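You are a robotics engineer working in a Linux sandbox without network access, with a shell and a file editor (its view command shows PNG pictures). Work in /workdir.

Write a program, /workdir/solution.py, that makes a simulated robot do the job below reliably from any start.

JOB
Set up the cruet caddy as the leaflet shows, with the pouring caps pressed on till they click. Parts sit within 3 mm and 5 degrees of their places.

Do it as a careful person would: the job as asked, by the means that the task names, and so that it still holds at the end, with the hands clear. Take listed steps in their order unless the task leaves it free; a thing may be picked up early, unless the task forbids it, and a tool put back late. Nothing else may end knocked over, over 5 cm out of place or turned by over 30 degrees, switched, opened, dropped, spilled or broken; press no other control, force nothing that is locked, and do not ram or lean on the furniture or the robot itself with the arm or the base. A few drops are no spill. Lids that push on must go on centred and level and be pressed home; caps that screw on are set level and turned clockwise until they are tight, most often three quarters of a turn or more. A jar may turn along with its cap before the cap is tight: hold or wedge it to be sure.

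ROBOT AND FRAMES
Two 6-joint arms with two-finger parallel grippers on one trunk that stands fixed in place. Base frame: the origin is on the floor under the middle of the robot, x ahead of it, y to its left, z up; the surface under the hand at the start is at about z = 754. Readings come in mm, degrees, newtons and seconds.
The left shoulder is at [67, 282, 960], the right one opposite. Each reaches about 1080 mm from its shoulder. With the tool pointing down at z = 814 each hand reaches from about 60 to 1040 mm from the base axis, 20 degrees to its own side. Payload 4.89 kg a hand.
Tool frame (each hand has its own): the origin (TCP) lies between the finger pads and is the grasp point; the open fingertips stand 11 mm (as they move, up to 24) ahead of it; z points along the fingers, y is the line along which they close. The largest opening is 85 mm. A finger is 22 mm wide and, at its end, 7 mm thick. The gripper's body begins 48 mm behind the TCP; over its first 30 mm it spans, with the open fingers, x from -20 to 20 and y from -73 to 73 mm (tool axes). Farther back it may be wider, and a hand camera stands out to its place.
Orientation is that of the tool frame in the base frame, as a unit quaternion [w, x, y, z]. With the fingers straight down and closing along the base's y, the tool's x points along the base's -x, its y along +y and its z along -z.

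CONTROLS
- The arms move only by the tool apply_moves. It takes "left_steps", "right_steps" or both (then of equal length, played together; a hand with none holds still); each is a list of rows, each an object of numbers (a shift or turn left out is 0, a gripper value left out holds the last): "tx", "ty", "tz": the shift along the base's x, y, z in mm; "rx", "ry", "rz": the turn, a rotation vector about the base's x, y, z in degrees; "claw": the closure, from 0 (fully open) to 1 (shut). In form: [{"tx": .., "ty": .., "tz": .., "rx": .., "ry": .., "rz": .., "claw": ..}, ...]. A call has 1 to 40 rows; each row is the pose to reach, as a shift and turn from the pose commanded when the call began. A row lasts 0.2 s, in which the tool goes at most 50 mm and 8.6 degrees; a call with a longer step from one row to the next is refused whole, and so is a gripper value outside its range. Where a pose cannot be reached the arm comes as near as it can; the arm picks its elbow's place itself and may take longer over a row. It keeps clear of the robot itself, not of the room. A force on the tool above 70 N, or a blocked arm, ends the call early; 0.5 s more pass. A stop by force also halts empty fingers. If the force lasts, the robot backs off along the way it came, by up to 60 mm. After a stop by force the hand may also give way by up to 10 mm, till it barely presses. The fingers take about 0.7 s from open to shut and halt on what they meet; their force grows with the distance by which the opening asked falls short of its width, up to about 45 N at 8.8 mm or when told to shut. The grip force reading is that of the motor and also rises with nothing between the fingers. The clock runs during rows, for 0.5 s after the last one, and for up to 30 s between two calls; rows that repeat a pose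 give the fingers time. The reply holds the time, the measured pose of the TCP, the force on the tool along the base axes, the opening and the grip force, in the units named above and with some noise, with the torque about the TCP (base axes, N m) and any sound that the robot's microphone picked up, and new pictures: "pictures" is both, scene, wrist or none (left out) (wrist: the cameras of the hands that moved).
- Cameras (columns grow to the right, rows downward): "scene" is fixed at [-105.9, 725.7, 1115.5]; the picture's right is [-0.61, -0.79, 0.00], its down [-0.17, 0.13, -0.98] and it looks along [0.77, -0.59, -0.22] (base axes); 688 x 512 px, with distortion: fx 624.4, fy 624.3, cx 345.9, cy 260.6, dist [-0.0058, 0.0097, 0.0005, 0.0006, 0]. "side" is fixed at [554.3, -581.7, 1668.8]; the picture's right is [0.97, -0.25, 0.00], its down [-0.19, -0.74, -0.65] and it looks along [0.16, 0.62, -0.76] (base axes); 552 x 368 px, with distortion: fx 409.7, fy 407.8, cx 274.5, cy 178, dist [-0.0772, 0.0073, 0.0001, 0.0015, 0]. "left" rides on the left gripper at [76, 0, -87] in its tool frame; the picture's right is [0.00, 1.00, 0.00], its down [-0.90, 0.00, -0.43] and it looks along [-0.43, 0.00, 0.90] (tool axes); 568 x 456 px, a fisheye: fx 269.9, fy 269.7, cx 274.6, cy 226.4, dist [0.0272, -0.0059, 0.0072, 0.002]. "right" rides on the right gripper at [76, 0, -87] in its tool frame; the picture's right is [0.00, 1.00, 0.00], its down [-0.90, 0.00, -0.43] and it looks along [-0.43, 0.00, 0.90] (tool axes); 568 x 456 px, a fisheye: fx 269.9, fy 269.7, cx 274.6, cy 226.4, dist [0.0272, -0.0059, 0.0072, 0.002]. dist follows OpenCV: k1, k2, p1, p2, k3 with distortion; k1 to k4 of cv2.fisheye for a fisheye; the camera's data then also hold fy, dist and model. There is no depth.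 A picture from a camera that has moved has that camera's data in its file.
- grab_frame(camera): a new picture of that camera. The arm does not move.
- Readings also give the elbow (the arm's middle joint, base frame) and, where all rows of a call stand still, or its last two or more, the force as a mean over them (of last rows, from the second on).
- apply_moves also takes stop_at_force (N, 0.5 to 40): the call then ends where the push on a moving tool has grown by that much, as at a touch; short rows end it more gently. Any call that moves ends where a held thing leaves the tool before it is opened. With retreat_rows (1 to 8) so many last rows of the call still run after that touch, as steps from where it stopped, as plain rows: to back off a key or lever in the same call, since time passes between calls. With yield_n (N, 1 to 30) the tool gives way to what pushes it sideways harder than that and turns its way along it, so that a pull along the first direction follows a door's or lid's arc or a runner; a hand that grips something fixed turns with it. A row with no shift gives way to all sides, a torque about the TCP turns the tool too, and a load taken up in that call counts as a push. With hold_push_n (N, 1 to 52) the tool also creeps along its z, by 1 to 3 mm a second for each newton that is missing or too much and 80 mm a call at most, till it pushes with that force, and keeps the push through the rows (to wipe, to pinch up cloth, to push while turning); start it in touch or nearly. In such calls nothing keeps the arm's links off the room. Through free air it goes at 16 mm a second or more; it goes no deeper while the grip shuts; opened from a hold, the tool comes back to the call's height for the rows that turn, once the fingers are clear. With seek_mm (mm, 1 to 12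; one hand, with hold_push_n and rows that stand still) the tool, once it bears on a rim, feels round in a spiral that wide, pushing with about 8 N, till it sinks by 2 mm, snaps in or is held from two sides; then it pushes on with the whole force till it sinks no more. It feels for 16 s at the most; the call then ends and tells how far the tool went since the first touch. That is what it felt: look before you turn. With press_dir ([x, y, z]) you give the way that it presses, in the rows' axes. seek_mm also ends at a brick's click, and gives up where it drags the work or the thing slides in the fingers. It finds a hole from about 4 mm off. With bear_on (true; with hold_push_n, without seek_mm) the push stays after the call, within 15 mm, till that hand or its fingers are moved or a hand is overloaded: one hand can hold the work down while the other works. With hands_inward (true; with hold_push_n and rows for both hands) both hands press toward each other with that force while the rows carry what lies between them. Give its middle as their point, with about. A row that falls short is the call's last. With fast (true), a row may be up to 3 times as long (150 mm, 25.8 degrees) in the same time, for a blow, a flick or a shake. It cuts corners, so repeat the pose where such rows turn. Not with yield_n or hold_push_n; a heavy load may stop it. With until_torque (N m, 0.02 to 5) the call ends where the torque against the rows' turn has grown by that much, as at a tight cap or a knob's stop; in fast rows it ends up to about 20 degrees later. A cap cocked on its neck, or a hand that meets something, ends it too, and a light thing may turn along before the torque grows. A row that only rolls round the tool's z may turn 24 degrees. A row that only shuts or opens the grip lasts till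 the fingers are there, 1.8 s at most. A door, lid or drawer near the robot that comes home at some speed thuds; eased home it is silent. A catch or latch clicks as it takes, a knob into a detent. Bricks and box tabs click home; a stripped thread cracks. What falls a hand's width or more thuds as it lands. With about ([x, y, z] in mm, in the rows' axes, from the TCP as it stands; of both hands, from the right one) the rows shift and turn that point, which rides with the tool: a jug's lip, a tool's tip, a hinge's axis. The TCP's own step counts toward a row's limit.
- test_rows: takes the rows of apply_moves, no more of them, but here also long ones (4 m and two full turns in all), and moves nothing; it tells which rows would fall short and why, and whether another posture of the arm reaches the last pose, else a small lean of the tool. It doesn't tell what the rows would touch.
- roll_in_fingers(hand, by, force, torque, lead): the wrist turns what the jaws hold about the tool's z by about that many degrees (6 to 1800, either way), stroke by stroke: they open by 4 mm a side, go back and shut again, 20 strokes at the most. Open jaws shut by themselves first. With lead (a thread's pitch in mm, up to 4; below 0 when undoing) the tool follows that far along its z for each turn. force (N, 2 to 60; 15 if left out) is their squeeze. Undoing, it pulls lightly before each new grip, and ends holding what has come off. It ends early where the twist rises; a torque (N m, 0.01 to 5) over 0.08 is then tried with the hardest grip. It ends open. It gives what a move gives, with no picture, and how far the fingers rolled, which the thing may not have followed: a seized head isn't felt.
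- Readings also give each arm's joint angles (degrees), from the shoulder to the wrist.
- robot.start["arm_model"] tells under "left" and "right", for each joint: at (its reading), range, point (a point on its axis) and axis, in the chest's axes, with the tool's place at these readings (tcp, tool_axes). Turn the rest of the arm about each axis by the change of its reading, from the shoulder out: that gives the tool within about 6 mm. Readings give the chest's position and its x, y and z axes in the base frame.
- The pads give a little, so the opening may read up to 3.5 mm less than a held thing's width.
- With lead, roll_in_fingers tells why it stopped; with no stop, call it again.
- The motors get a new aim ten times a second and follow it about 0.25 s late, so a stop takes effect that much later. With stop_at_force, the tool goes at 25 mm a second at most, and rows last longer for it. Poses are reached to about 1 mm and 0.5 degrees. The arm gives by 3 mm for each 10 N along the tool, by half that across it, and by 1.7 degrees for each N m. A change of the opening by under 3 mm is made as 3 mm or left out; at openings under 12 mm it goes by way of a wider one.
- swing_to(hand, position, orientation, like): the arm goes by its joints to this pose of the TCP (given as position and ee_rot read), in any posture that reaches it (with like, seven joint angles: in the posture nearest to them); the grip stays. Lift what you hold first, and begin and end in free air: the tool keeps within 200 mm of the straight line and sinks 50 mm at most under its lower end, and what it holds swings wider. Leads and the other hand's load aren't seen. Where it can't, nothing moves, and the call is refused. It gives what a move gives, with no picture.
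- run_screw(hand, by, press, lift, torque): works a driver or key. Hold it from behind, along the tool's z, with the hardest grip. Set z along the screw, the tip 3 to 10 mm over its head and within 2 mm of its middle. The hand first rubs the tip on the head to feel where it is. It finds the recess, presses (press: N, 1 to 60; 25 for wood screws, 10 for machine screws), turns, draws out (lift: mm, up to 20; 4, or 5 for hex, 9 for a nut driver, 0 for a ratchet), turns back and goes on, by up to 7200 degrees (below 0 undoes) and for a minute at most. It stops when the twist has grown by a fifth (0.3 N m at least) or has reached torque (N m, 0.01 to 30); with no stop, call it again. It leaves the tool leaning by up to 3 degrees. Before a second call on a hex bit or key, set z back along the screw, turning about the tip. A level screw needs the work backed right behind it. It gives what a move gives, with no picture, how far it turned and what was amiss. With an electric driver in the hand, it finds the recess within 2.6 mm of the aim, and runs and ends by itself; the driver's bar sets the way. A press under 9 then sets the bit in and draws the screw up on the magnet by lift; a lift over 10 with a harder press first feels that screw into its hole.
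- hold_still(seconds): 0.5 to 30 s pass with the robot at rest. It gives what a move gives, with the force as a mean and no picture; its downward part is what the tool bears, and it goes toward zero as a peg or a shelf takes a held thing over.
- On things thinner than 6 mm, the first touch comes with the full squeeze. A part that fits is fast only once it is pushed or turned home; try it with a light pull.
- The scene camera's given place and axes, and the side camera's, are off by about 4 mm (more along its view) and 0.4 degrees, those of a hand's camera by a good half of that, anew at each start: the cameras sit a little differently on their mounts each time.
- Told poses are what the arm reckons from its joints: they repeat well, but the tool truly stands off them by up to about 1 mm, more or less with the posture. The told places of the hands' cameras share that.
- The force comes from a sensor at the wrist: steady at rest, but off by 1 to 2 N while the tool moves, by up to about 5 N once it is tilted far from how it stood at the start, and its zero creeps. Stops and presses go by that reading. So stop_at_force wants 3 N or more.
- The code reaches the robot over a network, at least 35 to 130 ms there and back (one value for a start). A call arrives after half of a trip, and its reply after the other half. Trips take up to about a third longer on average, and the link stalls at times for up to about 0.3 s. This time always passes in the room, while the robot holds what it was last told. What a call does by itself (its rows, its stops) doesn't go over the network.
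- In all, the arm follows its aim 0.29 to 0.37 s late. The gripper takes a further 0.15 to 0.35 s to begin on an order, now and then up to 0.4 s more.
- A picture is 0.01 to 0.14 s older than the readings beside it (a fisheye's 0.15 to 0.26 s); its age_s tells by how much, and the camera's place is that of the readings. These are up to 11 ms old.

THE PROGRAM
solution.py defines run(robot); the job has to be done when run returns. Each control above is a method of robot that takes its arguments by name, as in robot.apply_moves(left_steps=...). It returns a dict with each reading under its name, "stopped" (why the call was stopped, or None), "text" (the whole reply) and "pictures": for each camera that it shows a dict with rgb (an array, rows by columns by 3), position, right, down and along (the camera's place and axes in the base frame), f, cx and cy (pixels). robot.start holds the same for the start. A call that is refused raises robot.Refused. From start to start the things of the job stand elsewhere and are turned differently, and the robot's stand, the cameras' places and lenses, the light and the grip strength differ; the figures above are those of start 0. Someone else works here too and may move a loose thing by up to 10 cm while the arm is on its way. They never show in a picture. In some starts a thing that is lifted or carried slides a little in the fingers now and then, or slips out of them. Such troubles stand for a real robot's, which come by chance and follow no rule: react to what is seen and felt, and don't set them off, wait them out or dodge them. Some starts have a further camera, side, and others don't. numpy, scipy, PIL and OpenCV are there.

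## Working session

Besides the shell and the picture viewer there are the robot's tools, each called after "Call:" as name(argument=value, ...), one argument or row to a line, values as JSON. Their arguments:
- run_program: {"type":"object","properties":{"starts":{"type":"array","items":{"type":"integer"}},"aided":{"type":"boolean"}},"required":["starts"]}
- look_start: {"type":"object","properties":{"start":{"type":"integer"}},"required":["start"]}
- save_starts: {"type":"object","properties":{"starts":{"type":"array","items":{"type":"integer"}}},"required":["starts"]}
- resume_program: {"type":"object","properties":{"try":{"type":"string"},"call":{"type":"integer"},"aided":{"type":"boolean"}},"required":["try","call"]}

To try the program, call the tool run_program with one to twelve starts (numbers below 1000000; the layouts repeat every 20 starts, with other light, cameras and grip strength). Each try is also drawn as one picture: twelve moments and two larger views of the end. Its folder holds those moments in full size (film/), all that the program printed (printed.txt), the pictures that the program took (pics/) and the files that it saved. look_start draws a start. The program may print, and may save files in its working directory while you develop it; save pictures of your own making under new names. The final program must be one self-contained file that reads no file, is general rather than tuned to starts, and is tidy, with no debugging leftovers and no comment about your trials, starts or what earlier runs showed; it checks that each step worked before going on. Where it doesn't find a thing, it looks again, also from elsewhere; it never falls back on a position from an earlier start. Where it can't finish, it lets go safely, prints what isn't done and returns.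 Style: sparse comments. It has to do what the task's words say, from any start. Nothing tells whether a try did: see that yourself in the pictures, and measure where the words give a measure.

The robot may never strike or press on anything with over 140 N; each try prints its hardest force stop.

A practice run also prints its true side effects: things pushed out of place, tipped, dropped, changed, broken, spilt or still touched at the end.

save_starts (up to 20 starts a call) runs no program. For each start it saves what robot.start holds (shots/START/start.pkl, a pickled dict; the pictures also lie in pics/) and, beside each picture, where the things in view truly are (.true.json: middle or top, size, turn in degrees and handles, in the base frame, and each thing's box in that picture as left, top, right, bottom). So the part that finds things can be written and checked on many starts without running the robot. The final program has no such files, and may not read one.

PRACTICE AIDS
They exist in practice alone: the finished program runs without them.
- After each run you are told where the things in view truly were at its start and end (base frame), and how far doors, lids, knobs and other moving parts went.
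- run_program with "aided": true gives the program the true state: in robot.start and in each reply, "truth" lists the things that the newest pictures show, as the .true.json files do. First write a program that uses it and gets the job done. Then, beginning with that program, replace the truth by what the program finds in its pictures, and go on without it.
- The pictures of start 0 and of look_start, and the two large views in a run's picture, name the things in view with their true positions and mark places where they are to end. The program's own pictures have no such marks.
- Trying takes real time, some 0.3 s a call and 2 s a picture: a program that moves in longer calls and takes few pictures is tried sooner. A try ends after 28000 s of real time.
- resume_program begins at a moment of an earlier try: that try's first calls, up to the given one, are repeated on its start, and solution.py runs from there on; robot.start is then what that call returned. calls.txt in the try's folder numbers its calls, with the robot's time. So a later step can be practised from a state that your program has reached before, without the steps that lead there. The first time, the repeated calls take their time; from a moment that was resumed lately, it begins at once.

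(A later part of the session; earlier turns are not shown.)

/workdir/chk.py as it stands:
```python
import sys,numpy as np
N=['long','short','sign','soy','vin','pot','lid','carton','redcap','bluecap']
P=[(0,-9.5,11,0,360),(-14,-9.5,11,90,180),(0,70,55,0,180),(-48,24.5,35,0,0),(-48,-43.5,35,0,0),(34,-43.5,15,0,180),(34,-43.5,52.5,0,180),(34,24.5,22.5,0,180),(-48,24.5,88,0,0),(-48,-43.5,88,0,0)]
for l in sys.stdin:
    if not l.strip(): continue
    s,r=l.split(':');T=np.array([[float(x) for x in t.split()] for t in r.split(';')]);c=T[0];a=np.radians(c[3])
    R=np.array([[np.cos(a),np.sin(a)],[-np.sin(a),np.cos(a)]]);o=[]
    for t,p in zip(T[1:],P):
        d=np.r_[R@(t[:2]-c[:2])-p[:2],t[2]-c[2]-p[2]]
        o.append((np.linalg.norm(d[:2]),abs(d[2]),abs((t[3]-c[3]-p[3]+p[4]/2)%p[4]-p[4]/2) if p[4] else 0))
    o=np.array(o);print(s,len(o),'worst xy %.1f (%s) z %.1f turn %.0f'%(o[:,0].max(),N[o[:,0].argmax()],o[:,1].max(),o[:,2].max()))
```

Call:
run_program(
  starts=[223,224,225,226,227,228,229,230,231,232,233,234],
)

```text
start 223: the program ran to its end; ended at 875 s after 356 calls; force stops 0; side effects: none; picture: runs/037_start223/film.png
truly, at the start (base frame, mm): cruet caddy middle [529.0, 5.0, 766.0], turned -71.0 degrees; long divider middle [539.0, 306.0, 777.0], turned -71.0 degrees; short divider middle [460.0, 279.0, 777.0], turned -71.0 degrees; number sign middle [720.0, 402.0, 821.0], turned -89.0 degrees; soy cruet middle [648.0, -153.0, 793.0], turned -81.0 degrees; vinegar cruet middle [720.0, -187.0, 793.0], turned -174.0 degrees; chilli pot middle [718.0, -399.0, 773.0], turned -49.0 degrees; chilli pot lid middle [840.0, -220.0, 758.0], turned -109.0 degrees; wipes carton middle [809.0, -106.0, 781.0], turned 171.0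 degrees; pouring cap middle [636.0, -307.0, 756.0], turned -78.0 degrees; pouring cap middle [783.0, 39.0, 756.0], turned -87.0 degrees; sign rest middle [720.0, 402.0, 754.0], turned -89.0 degrees; divider rest middle [499.0, 292.0, 754.0], turned -71.0 degrees
truly, at the end (base frame, mm): cruet caddy middle [529.0, 5.0, 766.0], turned -71.0 degrees; long divider middle [520.0, 2.0, 777.0], turned -71.0 degrees; short divider middle [515.0, 16.0, 777.0], turned -161.0 degrees; number sign middle [595.0, 28.0, 821.0], turned 109.0 degrees; soy cruet middle [536.0, 59.0, 801.0], turned -77.0 degrees; vinegar cruet middle [472.0, 36.0, 801.0], turned -154.0 degrees; chilli pot middle [499.0, -41.0, 781.0], turned -70.0 degrees; chilli pot lid middle [498.0, -41.0, 819.0], turned -70.0 degrees; wipes carton middle [563.0, -18.0, 789.0], turned 109.0 degrees; pouring cap middle [536.0, 59.0, 854.0], turned -58.0 degrees; pouring cap middle [472.0, 36.0, 854.0], turned -85.0 degrees; divider rest middle [499.0, 292.0, 754.0], turned -71.0 degrees
Trying again: the blue cap is not where it was
The caddy is set up.

start 224: the program ran to its end; ended at 2159 s after 916 calls; force stops 0; side effects: none; picture: runs/037_start224/film.png
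truly, at the start (base frame, mm): cruet caddy middle [492.0, 70.0, 773.0], turned -117.0 degrees; long divider middle [711.0, 446.0, 784.0], turned -97.0 degrees; short divider middle [627.0, 456.0, 784.0], turned -97.0 degrees; number sign middle [834.0, 295.0, 828.0], turned -127.0 degrees; soy cruet middle [790.0, 175.0, 800.0], turned 91.0 degrees; vinegar cruet middle [792.0, -92.0, 800.0], turned 95.0 degrees; chilli pot middle [860.0, -17.0, 780.0], turned -179.0 degrees; chilli pot lid middle [818.0, -294.0, 764.0], turned 79.0 degrees; wipes carton middle [682.0, -239.0, 787.0], turned 148.0 degrees; pouring cap middle [655.0, 249.0, 763.0], turned 114.0 degrees; pouring cap middle [517.0, -243.0, 763.0], turned 95.0 degrees; divider rest middle [669.0, 451.0, 761.0], turned -97.0 degrees; sign rest middle [834.0, 295.0, 761.0], turned -127.0 degrees
truly, at the end (base frame, mm): cruet caddy middle [491.0, 70.0, 773.0], turned -117.0 degrees; long divider middle [482.0, 74.0, 784.0], turned -117.0 degrees; short divider middle [489.0, 87.0, 784.0], turned 153.0 degrees; number sign middle [553.0, 39.0, 828.0], turned -117.0 degrees; soy cruet middle [534.0, 102.0, 808.0], turned 79.0 degrees; vinegar cruet middle [473.0, 132.0, 808.0], turned 128.0 degrees; chilli pot middle [436.0, 60.0, 788.0], turned -111.0 degrees; chilli pot lid middle [436.0, 60.0, 825.0], turned -111.0 degrees; wipes carton middle [497.0, 29.0, 795.0], turned 63.0 degrees; pouring cap middle [534.0, 102.0, 861.0], turned 87.0 degrees; pouring cap middle [473.0, 132.0, 861.0], turned 113.0 degrees; divider rest middle [669.0, 451.0, 761.0], turned -97.0 degrees
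Trying again: the left arm fell short: stopped in row 8 (left hand): the held thing left the tool; the commanded pose is now the measured one
Trying again: the wipes carton is not where it was
Trying again: the pot lid does not go in
Not done: chilli pot

start 225: the program ran to its end; ended at 1034 s after 411 calls; force stops 0; side effects: none; picture: runs/037_start225/film.png
truly, at the start (base frame, mm): cruet caddy middle [618.0, 66.0, 765.0], turned 85.0 degrees; long divider middle [787.0, 296.0, 776.0], turned -105.0 degrees; short divider middle [706.0, 318.0, 776.0], turned -105.0 degrees; number sign middle [899.0, 246.0, 820.0], turned -99.0 degrees; soy cruet middle [846.0, 123.0, 792.0], turned 28.0 degrees; vinegar cruet middle [791.0, -187.0, 792.0], turned -82.0 degrees; chilli pot middle [844.0, -17.0, 772.0], turned 63.0 degrees; chilli pot lid middle [667.0, -318.0, 757.0], turned -153.0 degrees; wipes carton middle [603.0, -142.0, 780.0], turned -47.0 degrees; pouring cap middle [733.0, -108.0, 755.0], turned -113.0 degrees; pouring cap middle [1069.0, -248.0, 755.0], turned 102.0 degrees; divider rest middle [746.0, 307.0, 753.0], turned -105.0 degrees; sign rest middle [899.0, 246.0, 753.0], turned -99.0 degrees
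truly, at the end (base frame, mm): cruet caddy middle [618.0, 66.0, 765.0], turned 85.0 degrees; long divider middle [628.0, 65.0, 776.0], turned 85.0 degrees; short divider middle [627.0, 51.0, 776.0], turned 174.0 degrees; number sign middle [548.0, 72.0, 820.0], turned 85.0 degrees; soy cruet middle [589.0, 20.0, 800.0], turned 38.0 degrees; vinegar cruet middle [657.0, 13.0, 800.0], turned -66.0 degrees; chilli pot middle [665.0, 95.0, 780.0], turned -95.0 degrees; chilli pot lid middle [665.0, 95.0, 818.0], turned -96.0 degrees; wipes carton middle [598.0, 101.0, 788.0], turned 84.0 degrees; pouring cap middle [589.0, 20.0, 853.0], turned -133.0 degrees; pouring cap middle [657.0, 13.0, 853.0], turned 126.0 degrees
Trying again: the left arm fell short: stopped in row 6 (left hand): the held thing left the tool; the commanded pose is now the measured one
Trying again: the right arm fell short: stopped in row 5 (right hand): the held thing left the tool; the commanded pose is now the measured one
The caddy is set up.

start 226: the program ran to its end; ended at 1161 s after 440 calls; force stops 0; side effects: none; picture: runs/037_start226/film.png
truly, at the start (base frame, mm): cruet caddy middle [585.0, 10.0, 768.0], turned -3.0 degrees; long divider middle [639.0, 340.0, 779.0], turned -58.0 degrees; short divider middle [567.0, 296.0, 779.0], turned -58.0 degrees; number sign middle [799.0, 358.0, 823.0], turned -57.0 degrees; soy cruet middle [744.0, -64.0, 795.0], turned -101.0 degrees; vinegar cruet middle [987.0, -213.0, 795.0], turned 158.0 degrees; chilli pot middle [777.0, -316.0, 775.0], turned -64.0 degrees; chilli pot lid middle [635.0, -281.0, 760.0], turned -166.0 degrees; wipes carton middle [624.0, -398.0, 783.0], turned -127.0 degrees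; pouring cap middle [842.0, -5.0, 758.0], turned -74.0 degrees; pouring cap middle [777.0, 32.0, 758.0], turned 166.0 degrees; divider rest middle [603.0, 318.0, 756.0], turned -58.0 degrees; sign rest middle [799.0, 358.0, 756.0], turned -57.0 degrees
truly, at the end (base frame, mm): cruet caddy middle [585.0, 10.0, 768.0], turned -3.0 degrees; long divider middle [584.0, 1.0, 779.0], turned -3.0 degrees; short divider middle [570.0, 2.0, 779.0], turned -93.0 degrees; number sign middle [588.0, 81.0, 823.0], turned -3.0 degrees; soy cruet middle [538.0, 37.0, 803.0], turned -29.0 degrees; vinegar cruet middle [534.0, -30.0, 803.0], turned 171.0 degrees; chilli pot middle [617.0, -36.0, 783.0], turned -3.0 degrees; chilli pot lid middle [617.0, -35.0, 821.0], turned 177.0 degrees; wipes carton middle [620.0, 32.0, 791.0], turned -3.0 degrees; pouring cap middle [538.0, 37.0, 856.0], turned -136.0 degrees; pouring cap middle [534.0, -30.0, 856.0], turned 116.0 degrees; divider rest middle [603.0, 318.0, 756.0], turned -58.0 degrees
Trying again: the blue cap is not where it was
Trying again: the right arm fell short: stopped in row 7 (right hand): the held thing left the tool; the commanded pose is now the measured one
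Trying again: the right arm fell short: stopped in row 5 (right hand): the held thing left the tool; the commanded pose is now the measured one
Trying again: the right arm fell short: stopped in row 5 (right hand): the held thing left the tool; the commanded pose is now the measured one
The caddy is set up.

start 227: the program ran to its end; ended at 966 s after 386 calls; force stops 0; side effects: none; picture: runs/037_start227/film.png
truly, at the start (base frame, mm): cruet caddy middle [589.0, 194.0, 763.0], turned 166.0 degrees; long divider middle [674.0, 448.0, 774.0], turned -116.0 degrees; short divider middle [599.0, 485.0, 774.0], turned -116.0 degrees; number sign middle [836.0, 380.0, 818.0], turned -92.0 degrees; soy cruet middle [875.0, 135.0, 790.0], turned -126.0 degrees; vinegar cruet middle [834.0, -241.0, 790.0], turned -51.0 degrees; chilli pot middle [640.0, -65.0, 770.0], turned -70.0 degrees; chilli pot lid middle [927.0, -85.0, 755.0], turned 106.0 degrees; wipes carton middle [1040.0, -178.0, 778.0], turned -140.0 degrees; pouring cap middle [792.0, 114.0, 753.0], turned -128.0 degrees; pouring cap middle [668.0, 50.0, 753.0], turned 127.0 degrees; divider rest middle [637.0, 467.0, 751.0], turned -116.0 degrees; sign rest middle [836.0, 380.0, 751.0], turned -92.0 degrees
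truly, at the end (base frame, mm): cruet caddy middle [589.0, 194.0, 763.0], turned 166.0 degrees; long divider middle [591.0, 203.0, 774.0], turned 166.0 degrees; short divider middle [605.0, 200.0, 774.0], turned -104.0 degrees; number sign middle [572.0, 125.0, 818.0], turned 166.0 degrees; soy cruet middle [630.0, 158.0, 798.0], turned 145.0 degrees; vinegar cruet middle [645.0, 224.0, 798.0], turned -20.0 degrees; chilli pot middle [567.0, 244.0, 778.0], turned -14.0 degrees; chilli pot lid middle [567.0, 244.0, 816.0], turned 167.0 degrees; wipes carton middle [551.0, 179.0, 786.0], turned 166.0 degrees; pouring cap middle [630.0, 158.0, 851.0], turned -66.0 degrees; pouring cap middle [645.0, 224.0, 851.0], turned 155.0 degrees; divider rest middle [637.0, 467.0, 751.0], turned -116.0 degrees
Trying again: the blue cap is not where it was
The caddy is set up.

start 228: the program ran to its end; ended at 963 s after 424 calls; force stops 0; side effects: none; picture: runs/037_start228/film.png
truly, at the start (base frame, mm): cruet caddy middle [568.0, 67.0, 780.0], turned 96.0 degrees; long divider middle [670.0, 303.0, 791.0], turned -81.0 degrees; short divider middle [587.0, 289.0, 791.0], turned -81.0 degrees; number sign middle [784.0, 223.0, 835.0], turned -67.0 degrees; soy cruet middle [806.0, -84.0, 807.0], turned 143.0 degrees; vinegar cruet middle [616.0, -305.0, 807.0], turned -80.0 degrees; chilli pot middle [606.0, -131.0, 787.0], turned 126.0 degrees; chilli pot lid middle [524.0, -384.0, 771.0], turned -137.0 degrees; wipes carton middle [728.0, -278.0, 794.0], turned -78.0 degrees; pouring cap middle [777.0, -370.0, 770.0], turned -103.0 degrees; pouring cap middle [696.0, -183.0, 770.0], turned 161.0 degrees; divider rest middle [629.0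, 296.0, 768.0], turned -81.0 degrees; sign rest middle [784.0, 223.0, 768.0], turned -67.0 degrees; leaflet middle [968.0, 86.0, 889.0], turned -90.0 degrees
truly, at the end (base frame, mm): cruet caddy middle [568.0, 70.0, 780.0], turned 97.0 degrees; long divider middle [578.0, 71.0, 791.0], turned 97.0 degrees; short divider middle [579.0, 57.0, 791.0], turned 7.0 degrees; number sign middle [499.0, 62.0, 835.0], turned -83.0 degrees; soy cruet middle [549.0, 19.0, 815.0], turned 135.0 degrees; vinegar cruet middle [617.0, 27.0, 815.0], turned -44.0 degrees; chilli pot middle [608.0, 109.0, 795.0], turned 96.0 degrees; chilli pot lid middle [607.0, 109.0, 832.0], turned -84.0 degrees; wipes carton middle [540.0, 101.0, 802.0], turned 97.0 degrees; pouring cap middle [549.0, 19.0, 868.0], turned -51.0 degrees; pouring cap middle [617.0, 27.0, 868.0], turned -117.0 degrees; divider rest middle [628.0, 296.0, 768.0], turned -81.0 degrees
The caddy is set up.

start 229: the program ran to its end; ended at 998 s after 388 calls; force stops 0; side effects: none; picture: runs/037_start229/film.png
truly, at the start (base frame, mm): cruet caddy middle [730.0, 64.0, 766.0], turned -33.0 degrees; long divider middle [670.0, 313.0, 777.0], turned -87.0 degrees; short divider middle [586.0, 308.0, 777.0], turned -87.0 degrees; number sign middle [806.0, 326.0, 821.0], turned -73.0 degrees; soy cruet middle [607.0, -287.0, 793.0], turned 89.0 degrees; vinegar cruet middle [619.0, -466.0, 793.0], turned -40.0 degrees; chilli pot middle [544.0, -140.0, 773.0], turned -95.0 degrees; chilli pot lid middle [816.0, -152.0, 757.0], turned 128.0 degrees; wipes carton middle [818.0, -329.0, 780.0], turned 58.0 degrees; pouring cap middle [682.0, -163.0, 756.0], turned 151.0 degrees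; pouring cap middle [489.0, 51.0, 756.0], turned 43.0 degrees; divider rest middle [628.0, 311.0, 754.0], turned -87.0 degrees; sign rest middle [806.0, 326.0, 754.0], turned -73.0 degrees
truly, at the end (base frame, mm): cruet caddy middle [730.0, 64.0, 766.0], turned -33.0 degrees; long divider middle [724.0, 56.0, 777.0], turned -33.0 degrees; short divider middle [712.0, 63.0, 777.0], turned 56.0 degrees; number sign middle [768.0, 122.0, 821.0], turned -34.0 degrees; soy cruet middle [703.0, 110.0, 801.0], turned 142.0 degrees; vinegar cruet middle [665.0, 53.0, 801.0], turned 10.0 degrees; chilli pot middle [734.0, 8.0, 781.0], turned -33.0 degrees; chilli pot lid middle [733.0, 8.0, 818.0], turned 147.0 degrees; wipes carton middle [771.0, 65.0, 788.0], turned 146.0 degrees; pouring cap middle [703.0, 110.0, 854.0], turned 163.0 degrees; pouring cap middle [665.0, 53.0, 854.0], turned 54.0 degrees; divider rest middle [628.0, 311.0, 754.0], turned -87.0 degrees
Trying again: the right arm fell short: stopped in row 6 (right hand): the held thing left the tool; the commanded pose is now the measured one
Trying again: the right arm fell short: stopped in row 6 (right hand): the held thing left the tool; the commanded pose is now the measured one
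The caddy is set up.

start 230: the program ran to its end; ended at 840 s after 364 calls; force stops 0; side effects: none; picture: runs/037_start230/film.png
truly, at the start (base frame, mm): cruet caddy middle [806.0, 84.0, 773.0], turned -9.0 degrees; long divider middle [681.0, 356.0, 784.0], turned -89.0 degrees; short divider middle [597.0, 356.0, 784.0], turned -89.0 degrees; number sign middle [897.0, 453.0, 828.0], turned -87.0 degrees; soy cruet middle [791.0, -321.0, 800.0], turned -115.0 degrees; vinegar cruet middle [682.0, -141.0, 800.0], turned 73.0 degrees; chilli pot middle [746.0, -58.0, 780.0], turned -20.0 degrees; chilli pot lid middle [585.0, -46.0, 764.0], turned 138.0 degrees; wipes carton middle [840.0, -90.0, 787.0], turned -118.0 degrees; pouring cap middle [477.0, -141.0, 763.0], turned -132.0 degrees; pouring cap middle [660.0, 150.0, 763.0], turned -95.0 degrees; divider rest middle [639.0, 356.0, 761.0], turned -89.0 degrees
truly, at the end (base frame, mm): cruet caddy middle [806.0, 84.0, 773.0], turned -9.0 degrees; long divider middle [805.0, 75.0, 784.0], turned -9.0 degrees; short divider middle [791.0, 77.0, 784.0], turned 81.0 degrees; number sign middle [818.0, 153.0, 828.0], turned 171.0 degrees; soy cruet middle [763.0, 115.0, 808.0], turned 26.0 degrees; vinegar cruet middle [751.0, 48.0, 808.0], turned 79.0 degrees; chilli pot middle [833.0, 35.0, 788.0], turned -9.0 degrees; chilli pot lid middle [833.0, 35.0, 825.0], turned 171.0 degrees; wipes carton middle [843.0, 102.0, 795.0], turned -10.0 degrees; pouring cap middle [763.0, 115.0, 861.0], turned -37.0 degrees; pouring cap middle [751.0, 48.0, 861.0], turned -104.0 degrees; divider rest middle [639.0, 356.0, 761.0], turned -90.0 degrees
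The caddy is set up.

start 231: the program ran to its end; ended at 868 s after 350 calls; force stops 0; side effects: none; picture: runs/037_start231/film.png
truly, at the start (base frame, mm): cruet caddy middle [537.0, 110.0, 766.0], turned -26.0 degrees; long divider middle [593.0, 399.0, 777.0], turned -62.0 degrees; short divider middle [518.0, 360.0, 777.0], turned -62.0 degrees; number sign middle [742.0, 387.0, 821.0], turned -102.0 degrees; soy cruet middle [741.0, -31.0, 793.0], turned 101.0 degrees; vinegar cruet middle [775.0, 124.0, 793.0], turned 59.0 degrees; chilli pot middle [463.0, -246.0, 773.0], turned -3.0 degrees; chilli pot lid middle [615.0, -51.0, 758.0], turned 172.0 degrees; wipes carton middle [466.0, -366.0, 781.0], turned 39.0 degrees; pouring cap middle [523.0, -144.0, 756.0], turned -108.0 degrees; pouring cap middle [893.0, -75.0, 756.0], turned 172.0 degrees; divider rest middle [556.0, 379.0, 754.0], turned -62.0 degrees; sign rest middle [742.0, 387.0, 754.0], turned -102.0 degrees; leaflet middle [950.0, 218.0, 876.0], turned -83.0 degrees
truly, at the end (base frame, mm): cruet caddy middle [537.0, 110.0, 766.0], turned -26.0 degrees; long divider middle [533.0, 102.0, 777.0], turned -26.0 degrees; short divider middle [520.0, 107.0, 777.0], turned 64.0 degrees; number sign middle [567.0, 173.0, 821.0], turned 154.0 degrees; soy cruet middle [504.0, 153.0, 801.0], turned 150.0 degrees; vinegar cruet middle [474.0, 92.0, 801.0], turned 45.0 degrees; chilli pot middle [549.0, 56.0, 781.0], turned -26.0 degrees; chilli pot lid middle [548.0, 56.0, 819.0], turned 154.0 degrees; wipes carton middle [578.0, 116.0, 789.0], turned 154.0 degrees; pouring cap middle [504.0, 153.0, 854.0], turned -74.0 degrees; pouring cap middle [474.0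, 92.0, 854.0], turned 176.0 degrees; divider rest middle [556.0, 379.0, 754.0], turned -62.0 degrees
Trying again: the left arm fell short: stopped in row 5 (left hand): the held thing left the tool; the commanded pose is now the measured one
The caddy is set up.

start 232: the program ran to its end; ended at 821 s after 349 calls; force stops 0; side effects: none; picture: runs/037_start232/film.png
truly, at the start (base frame, mm): cruet caddy middle [763.0, -34.0, 766.0], turned 140.0 degrees; long divider middle [742.0, 231.0, 777.0], turned -100.0 degrees; short divider middle [660.0, 245.0, 777.0], turned -100.0 degrees; number sign middle [872.0, 170.0, 821.0], turned -110.0 degrees; soy cruet middle [744.0, -295.0, 793.0], turned -30.0 degrees; vinegar cruet middle [663.0, -241.0, 793.0], turned -170.0 degrees; chilli pot middle [740.0, -452.0, 773.0], turned -13.0 degrees; chilli pot lid middle [488.0, -351.0, 758.0], turned -1.0 degrees; wipes carton middle [1019.0, -383.0, 781.0], turned -90.0 degrees; pouring cap middle [533.0, -55.0, 756.0], turned -28.0 degrees; pouring cap middle [599.0, -416.0, 756.0], turned 36.0 degrees; divider rest middle [701.0, 238.0, 754.0], turned -100.0 degrees; sign rest middle [872.0, 170.0, 754.0], turned -110.0 degrees
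truly, at the end (base frame, mm): cruet caddy middle [763.0, -34.0, 766.0], turned 140.0 degrees; long divider middle [769.0, -27.0, 777.0], turned 140.0 degrees; short divider middle [779.0, -36.0, 777.0], turned -130.0 degrees; number sign middle [718.0, -88.0, 821.0], turned 140.0 degrees; soy cruet middle [785.0, -85.0, 801.0], turned 20.0 degrees; vinegar cruet middle [827.0, -32.0, 801.0], turned -165.0 degrees; chilli pot middle [763.0, 20.0, 781.0], turned 140.0 degrees; chilli pot lid middle [764.0, 19.0, 819.0], turned 140.0 degrees; wipes carton middle [721.0, -31.0, 789.0], turned 140.0 degrees; pouring cap middle [785.0, -85.0, 854.0], turned -39.0 degrees; pouring cap middle [827.0, -32.0, 854.0], turned 70.0 degrees
The caddy is set up.

start 233: the program ran to its end; ended at 1326 s after 616 calls; force stops 0; side effects: none; picture: runs/037_start233/film.png
truly, at the start (base frame, mm): cruet caddy middle [648.0, 106.0, 780.0], turned 110.0 degrees; long divider middle [592.0, 397.0, 791.0], turned -67.0 degrees; short divider middle [515.0, 364.0, 791.0], turned -67.0 degrees; number sign middle [864.0, 371.0, 835.0], turned -73.0 degrees; soy cruet middle [616.0, -98.0, 807.0], turned 117.0 degrees; vinegar cruet middle [437.0, 31.0, 807.0], turned -112.0 degrees; chilli pot middle [718.0, -355.0, 787.0], turned -35.0 degrees; chilli pot lid middle [819.0, -143.0, 772.0], turned -96.0 degrees; wipes carton middle [854.0, -322.0, 795.0], turned 116.0 degrees; pouring cap middle [396.0, -200.0, 770.0], turned -170.0 degrees; pouring cap middle [613.0, -204.0, 770.0], turned 169.0 degrees; divider rest middle [553.0, 381.0, 768.0], turned -67.0 degrees
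truly, at the end (base frame, mm): cruet caddy middle [648.0, 106.0, 780.0], turned 110.0 degrees; long divider middle [656.0, 109.0, 791.0], turned 111.0 degrees; short divider middle [661.0, 96.0, 791.0], turned 21.0 degrees; number sign middle [582.0, 82.0, 835.0], turned -69.0 degrees; soy cruet middle [641.0, 53.0, 815.0], turned 123.0 degrees; vinegar cruet middle [706.0, 77.0, 815.0], turned -106.0 degrees; chilli pot middle [675.0, 153.0, 795.0], turned 117.0 degrees; chilli pot lid middle [676.0, 153.0, 833.0], turned -63.0 degrees; wipes carton middle [612.0, 130.0, 803.0], turned 111.0 degrees; pouring cap middle [641.0, 53.0, 868.0], turned -164.0 degrees; pouring cap middle [706.0, 77.0, 868.0], turned -171.0 degrees; divider rest middle [553.0, 381.0, 768.0], turned -67.0 degrees
Not done: chilli pot

start 234: the program ran to its end; ended at 807 s after 341 calls; force stops 0; side effects: none; picture: runs/037_start234/film.png
truly, at the start (base frame, mm): cruet caddy middle [772.0, -6.0, 781.0], turned 81.0 degrees; long divider middle [677.0, 287.0, 792.0], turned -111.0 degrees; short divider middle [599.0, 317.0, 792.0], turned -111.0 degrees; number sign middle [832.0, 238.0, 836.0], turned -95.0 degrees; soy cruet middle [728.0, -173.0, 808.0], turned -73.0 degrees; vinegar cruet middle [587.0, 71.0, 808.0], turned 139.0 degrees; chilli pot middle [489.0, -172.0, 788.0], turned 47.0 degrees; chilli pot lid middle [815.0, -229.0, 772.0], turned 117.0 degrees; wipes carton middle [720.0, -336.0, 795.0], turned -61.0 degrees; pouring cap middle [636.0, -145.0, 771.0], turned -84.0 degrees; pouring cap middle [826.0, -402.0, 771.0], turned -171.0 degrees; divider rest middle [638.0, 302.0, 769.0], turned -111.0 degrees; sign rest middle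 [832.0, 238.0, 769.0], turned -95.0 degrees; leaflet middle [1018.0, 31.0, 891.0], turned -98.0 degrees
truly, at the end (base frame, mm): cruet caddy middle [772.0, -6.0, 781.0], turned 81.0 degrees; long divider middle [782.0, -7.0, 792.0], turned 81.0 degrees; short divider middle [779.0, -21.0, 792.0], turned 171.0 degrees; number sign middle [703.0, 5.0, 836.0], turned 81.0 degrees; soy cruet middle [741.0, -50.0, 816.0], turned -96.0 degrees; vinegar cruet middle [807.0, -60.0, 816.0], turned 131.0 degrees; chilli pot middle [820.0, 21.0, 796.0], turned 82.0 degrees; chilli pot lid middle [820.0, 21.0, 833.0], turned 82.0 degrees; wipes carton middle [753.0, 31.0, 803.0], turned 81.0 degrees; pouring cap middle [741.0, -50.0, 869.0], turned -109.0 degrees; pouring cap middle [807.0, -60.0, 869.0], turned -135.0 degrees
The caddy is set up.
```

```bash
cd /workdir && python3 chk.py <<E
223: 529 5 766 -71; 520 2 777 -71; 515 16 777 -161; 595 28 821 109; 536 59 801 -77; 472 36 801 -154; 499 -41 781 -70; 498 -41 819 -70; 563 -18 789 109; 536 59 854 -58; 472 36 854 -85
224: 491 70 773 -117; 482 74 784 -117; 489 87 784 153; 553 39 828 -117; 534 102 808 79; 473 132 808 128; 436 60 788 -111; 436 60 825 -111; 497 29 795 63; 534 102 861 87; 473 132 861 113
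225: 618 66 765 85; 628 65 776 85; 627 51 776 174; 548 72 820 85; 589 20 800 38; 657 13 800 -66; 665 95 780 -95; 665 95 818 -96; 598 101 788 84; 589 20 853 -133; 657 13 853 126
226: 585 10 768 -3; 584 1 779 -3; 570 2 779 -93; 588 81 823 -3; 538 37 803 -29; 534 -30 803 171; 617 -36 783 -3; 617 -35 821 177; 620 32 791 -3; 538 37 856 -136; 534 -30 856 116
227: 589 194 763 166; 591 203 774 166; 605 200 774 -104; 572 125 818 166; 630 158 798 145; 645 224 798 -20; 567 244 778 -14; 567 244 816 167; 551 179 786 166; 630 158 851 -66; 645 224 851 155
228: 568 70 780 97; 578 71 791 97; 579 57 791 7; 499 62 835 -83; 549 19 815 135; 617 27 815 -44; 608 109 795 96; 607 109 832 -84; 540 101 802 97; 549 19 868 -51; 617 27 868 -117
229: 730 64 766 -33; 724 56 777 -33; 712 63 777 56; 768 122 821 -34; 703 110 801 142; 665 53 801 10; 734 8 781 -33; 733 8 818 147; 771 65 788 146; 703 110 854 163; 665 53 854 54
230: 806 84 773 -9; 805 75 784 -9; 791 77 784 81; 818 153 828 171; 763 115 808 26; 751 48 808 79; 833 35 788 -9; 833 35 825 171; 843 102 795 -10; 763 115 861 -37; 751 48 861 -104
231: 537 110 766 -26; 533 102 777 -26; 520 107 777 64; 567 173 821 154; 504 153 801 150; 474 92 801 45; 549 56 781 -26; 548 56 819 154; 578 116 789 154; 504 153 854 -74; 474 92 854 176
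232: 763 -34 766 140; 769 -27 777 140; 779 -36 777 -130; 718 -88 821 140; 785 -85 801 20; 827 -32 801 -165; 763 20 781 140; 764 19 819 140; 721 -31 789 140; 785 -85 854 -39; 827 -32 854 70
233: 648 106 780 110; 656 109 791 111; 661 96 791 21; 582 82 835 -69; 641 53 815 123; 706 77 815 -106; 675 153 795 117; 676 153 833 -63; 612 130 803 111; 641 53 868 -164; 706 77 868 -171
234: 772 -6 781 81; 782 -7 792 81; 779 -21 792 171; 703 5 836 81; 741 -50 816 -96; 807 -60 816 131; 820 21 796 82; 820 21 833 82; 753 31 803 81; 741 -50 869 -109; 807 -60 869 -135
E
cp solution.py release_037.py; cat runs/037_start233/printed.txt; ls runs/037_start233 | head; grep -n "pot" src/p4_job.py | head -80
```

```text
223 10 worst xy 1.2 (carton) z 0.5 turn 1
224 10 worst xy 1.2 (vin) z 0.5 turn 6
225 10 worst xy 1.8 (carton) z 0.5 turn 1
226 10 worst xy 1.3 (sign) z 0.5 turn 0
227 10 worst xy 1.2 (vin) z 0.5 turn 1
228 10 worst xy 1.0 (pot) z 0.5 turn 1
229 10 worst xy 2.1 (lid) z 0.5 turn 1
230 10 worst xy 1.1 (sign) z 0.5 turn 1
231 10 worst xy 1.2 (carton) z 0.5 turn 0
232 10 worst xy 2.4 (lid) z 0.5 turn 0
233 10 worst xy 2.3 (pot) z 0.5 turn 7
234 10 worst xy 0.8 (soy) z 0.5 turn 1
Not done: chilli pot
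calls.txt
film
film.png
pics
printed.txt
solution.py
22:    "chilli pot": Part(POT, "green", "caddy", frame(34, -43.5, FLOOR), 52, 3),
24:    "pot lid": Part(LID, "green", "chilli pot", frame(z=53), 7, 1.1),
139:SPIRAL = np.array(sorted(itertools.product(range(-2, 3), repeat=2), key=lambda step: np.hypot(*step))[:21], float)
201:    def arm_for(self, spot):
202:        return self.arms[int(spot[1] > 0)]
254:                spot = frame(x - 40 * aside, y + 45 * aside * arm.side, self.table + SURVEY_HEIGHT,
256:                self.travel(arm, arm.within_reach(spot @ frame(ry=-lean) @ DOWN))
331:        name, spot = thing.name, thing.centre
334:        views = self.look_at(self.arm_for(spot), np.r_[spot[:2], self.table + 20], sides)
337:            if movable and norm((other.centre - spot)[:2]) < reach + other.shape.radius + 40:
339:        return self.anyhow(name, views, around(spot, reach), thing)
372:                spot = guess.centre
374:                if score < POSSIBLE or norm(guess.centre - spot) < 80:
462:    def bare_spots(self, name):
464:        spots = sorted(itertools.product(range(440, 830, 40), range(-440, 450, 40)),
465:                       key=lambda spot: norm(np.subtract(spot, MIDDLE) * (0.5, 1)))
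467:            for x, y in spots:
475:        yield from self.bare_spots(name)
480:        for spot in itertools.islice(self.stands(thing.name), 0, 30, 3):
482:                there = self.plan(thing, spot @ frame(rz=yaw), 0, lean=50)
519:            for spot in itertools.islice(self.stands(thing.name), 0, 10, 4):
520:                yield self.hand_over(thing, spot, 0, 50)
525:        spots = (spot for spot in self.bare_spots(thing.name) if norm(spot[:2, 3] - thing.centre[:2]) > 80)
526:        return min((self.plan(thing, spot @ frame(rz=yaw) @ lying, 0, MOST_LEAN)
527:                    for spot in itertools.islice(spots, 0, 10, 4) for yaw in range(0, 360, 90)), key=first)
701:        if max(scores.values()) > POSSIBLE and np.hypot(norm(motion[:3, 3]), 3 * turn_of(motion)[1]) > least:
801:                    # Centred in the caddy, the lid draws the pot along.
874:                spots = itertools.islice(self.stands(arm.held.name), 0, 40, 4)
875:                twins = (self.best_twin(arm, arm.held.at(spot), arm.grasp, loose(arm.grasp), 50) for spot in spots)
```

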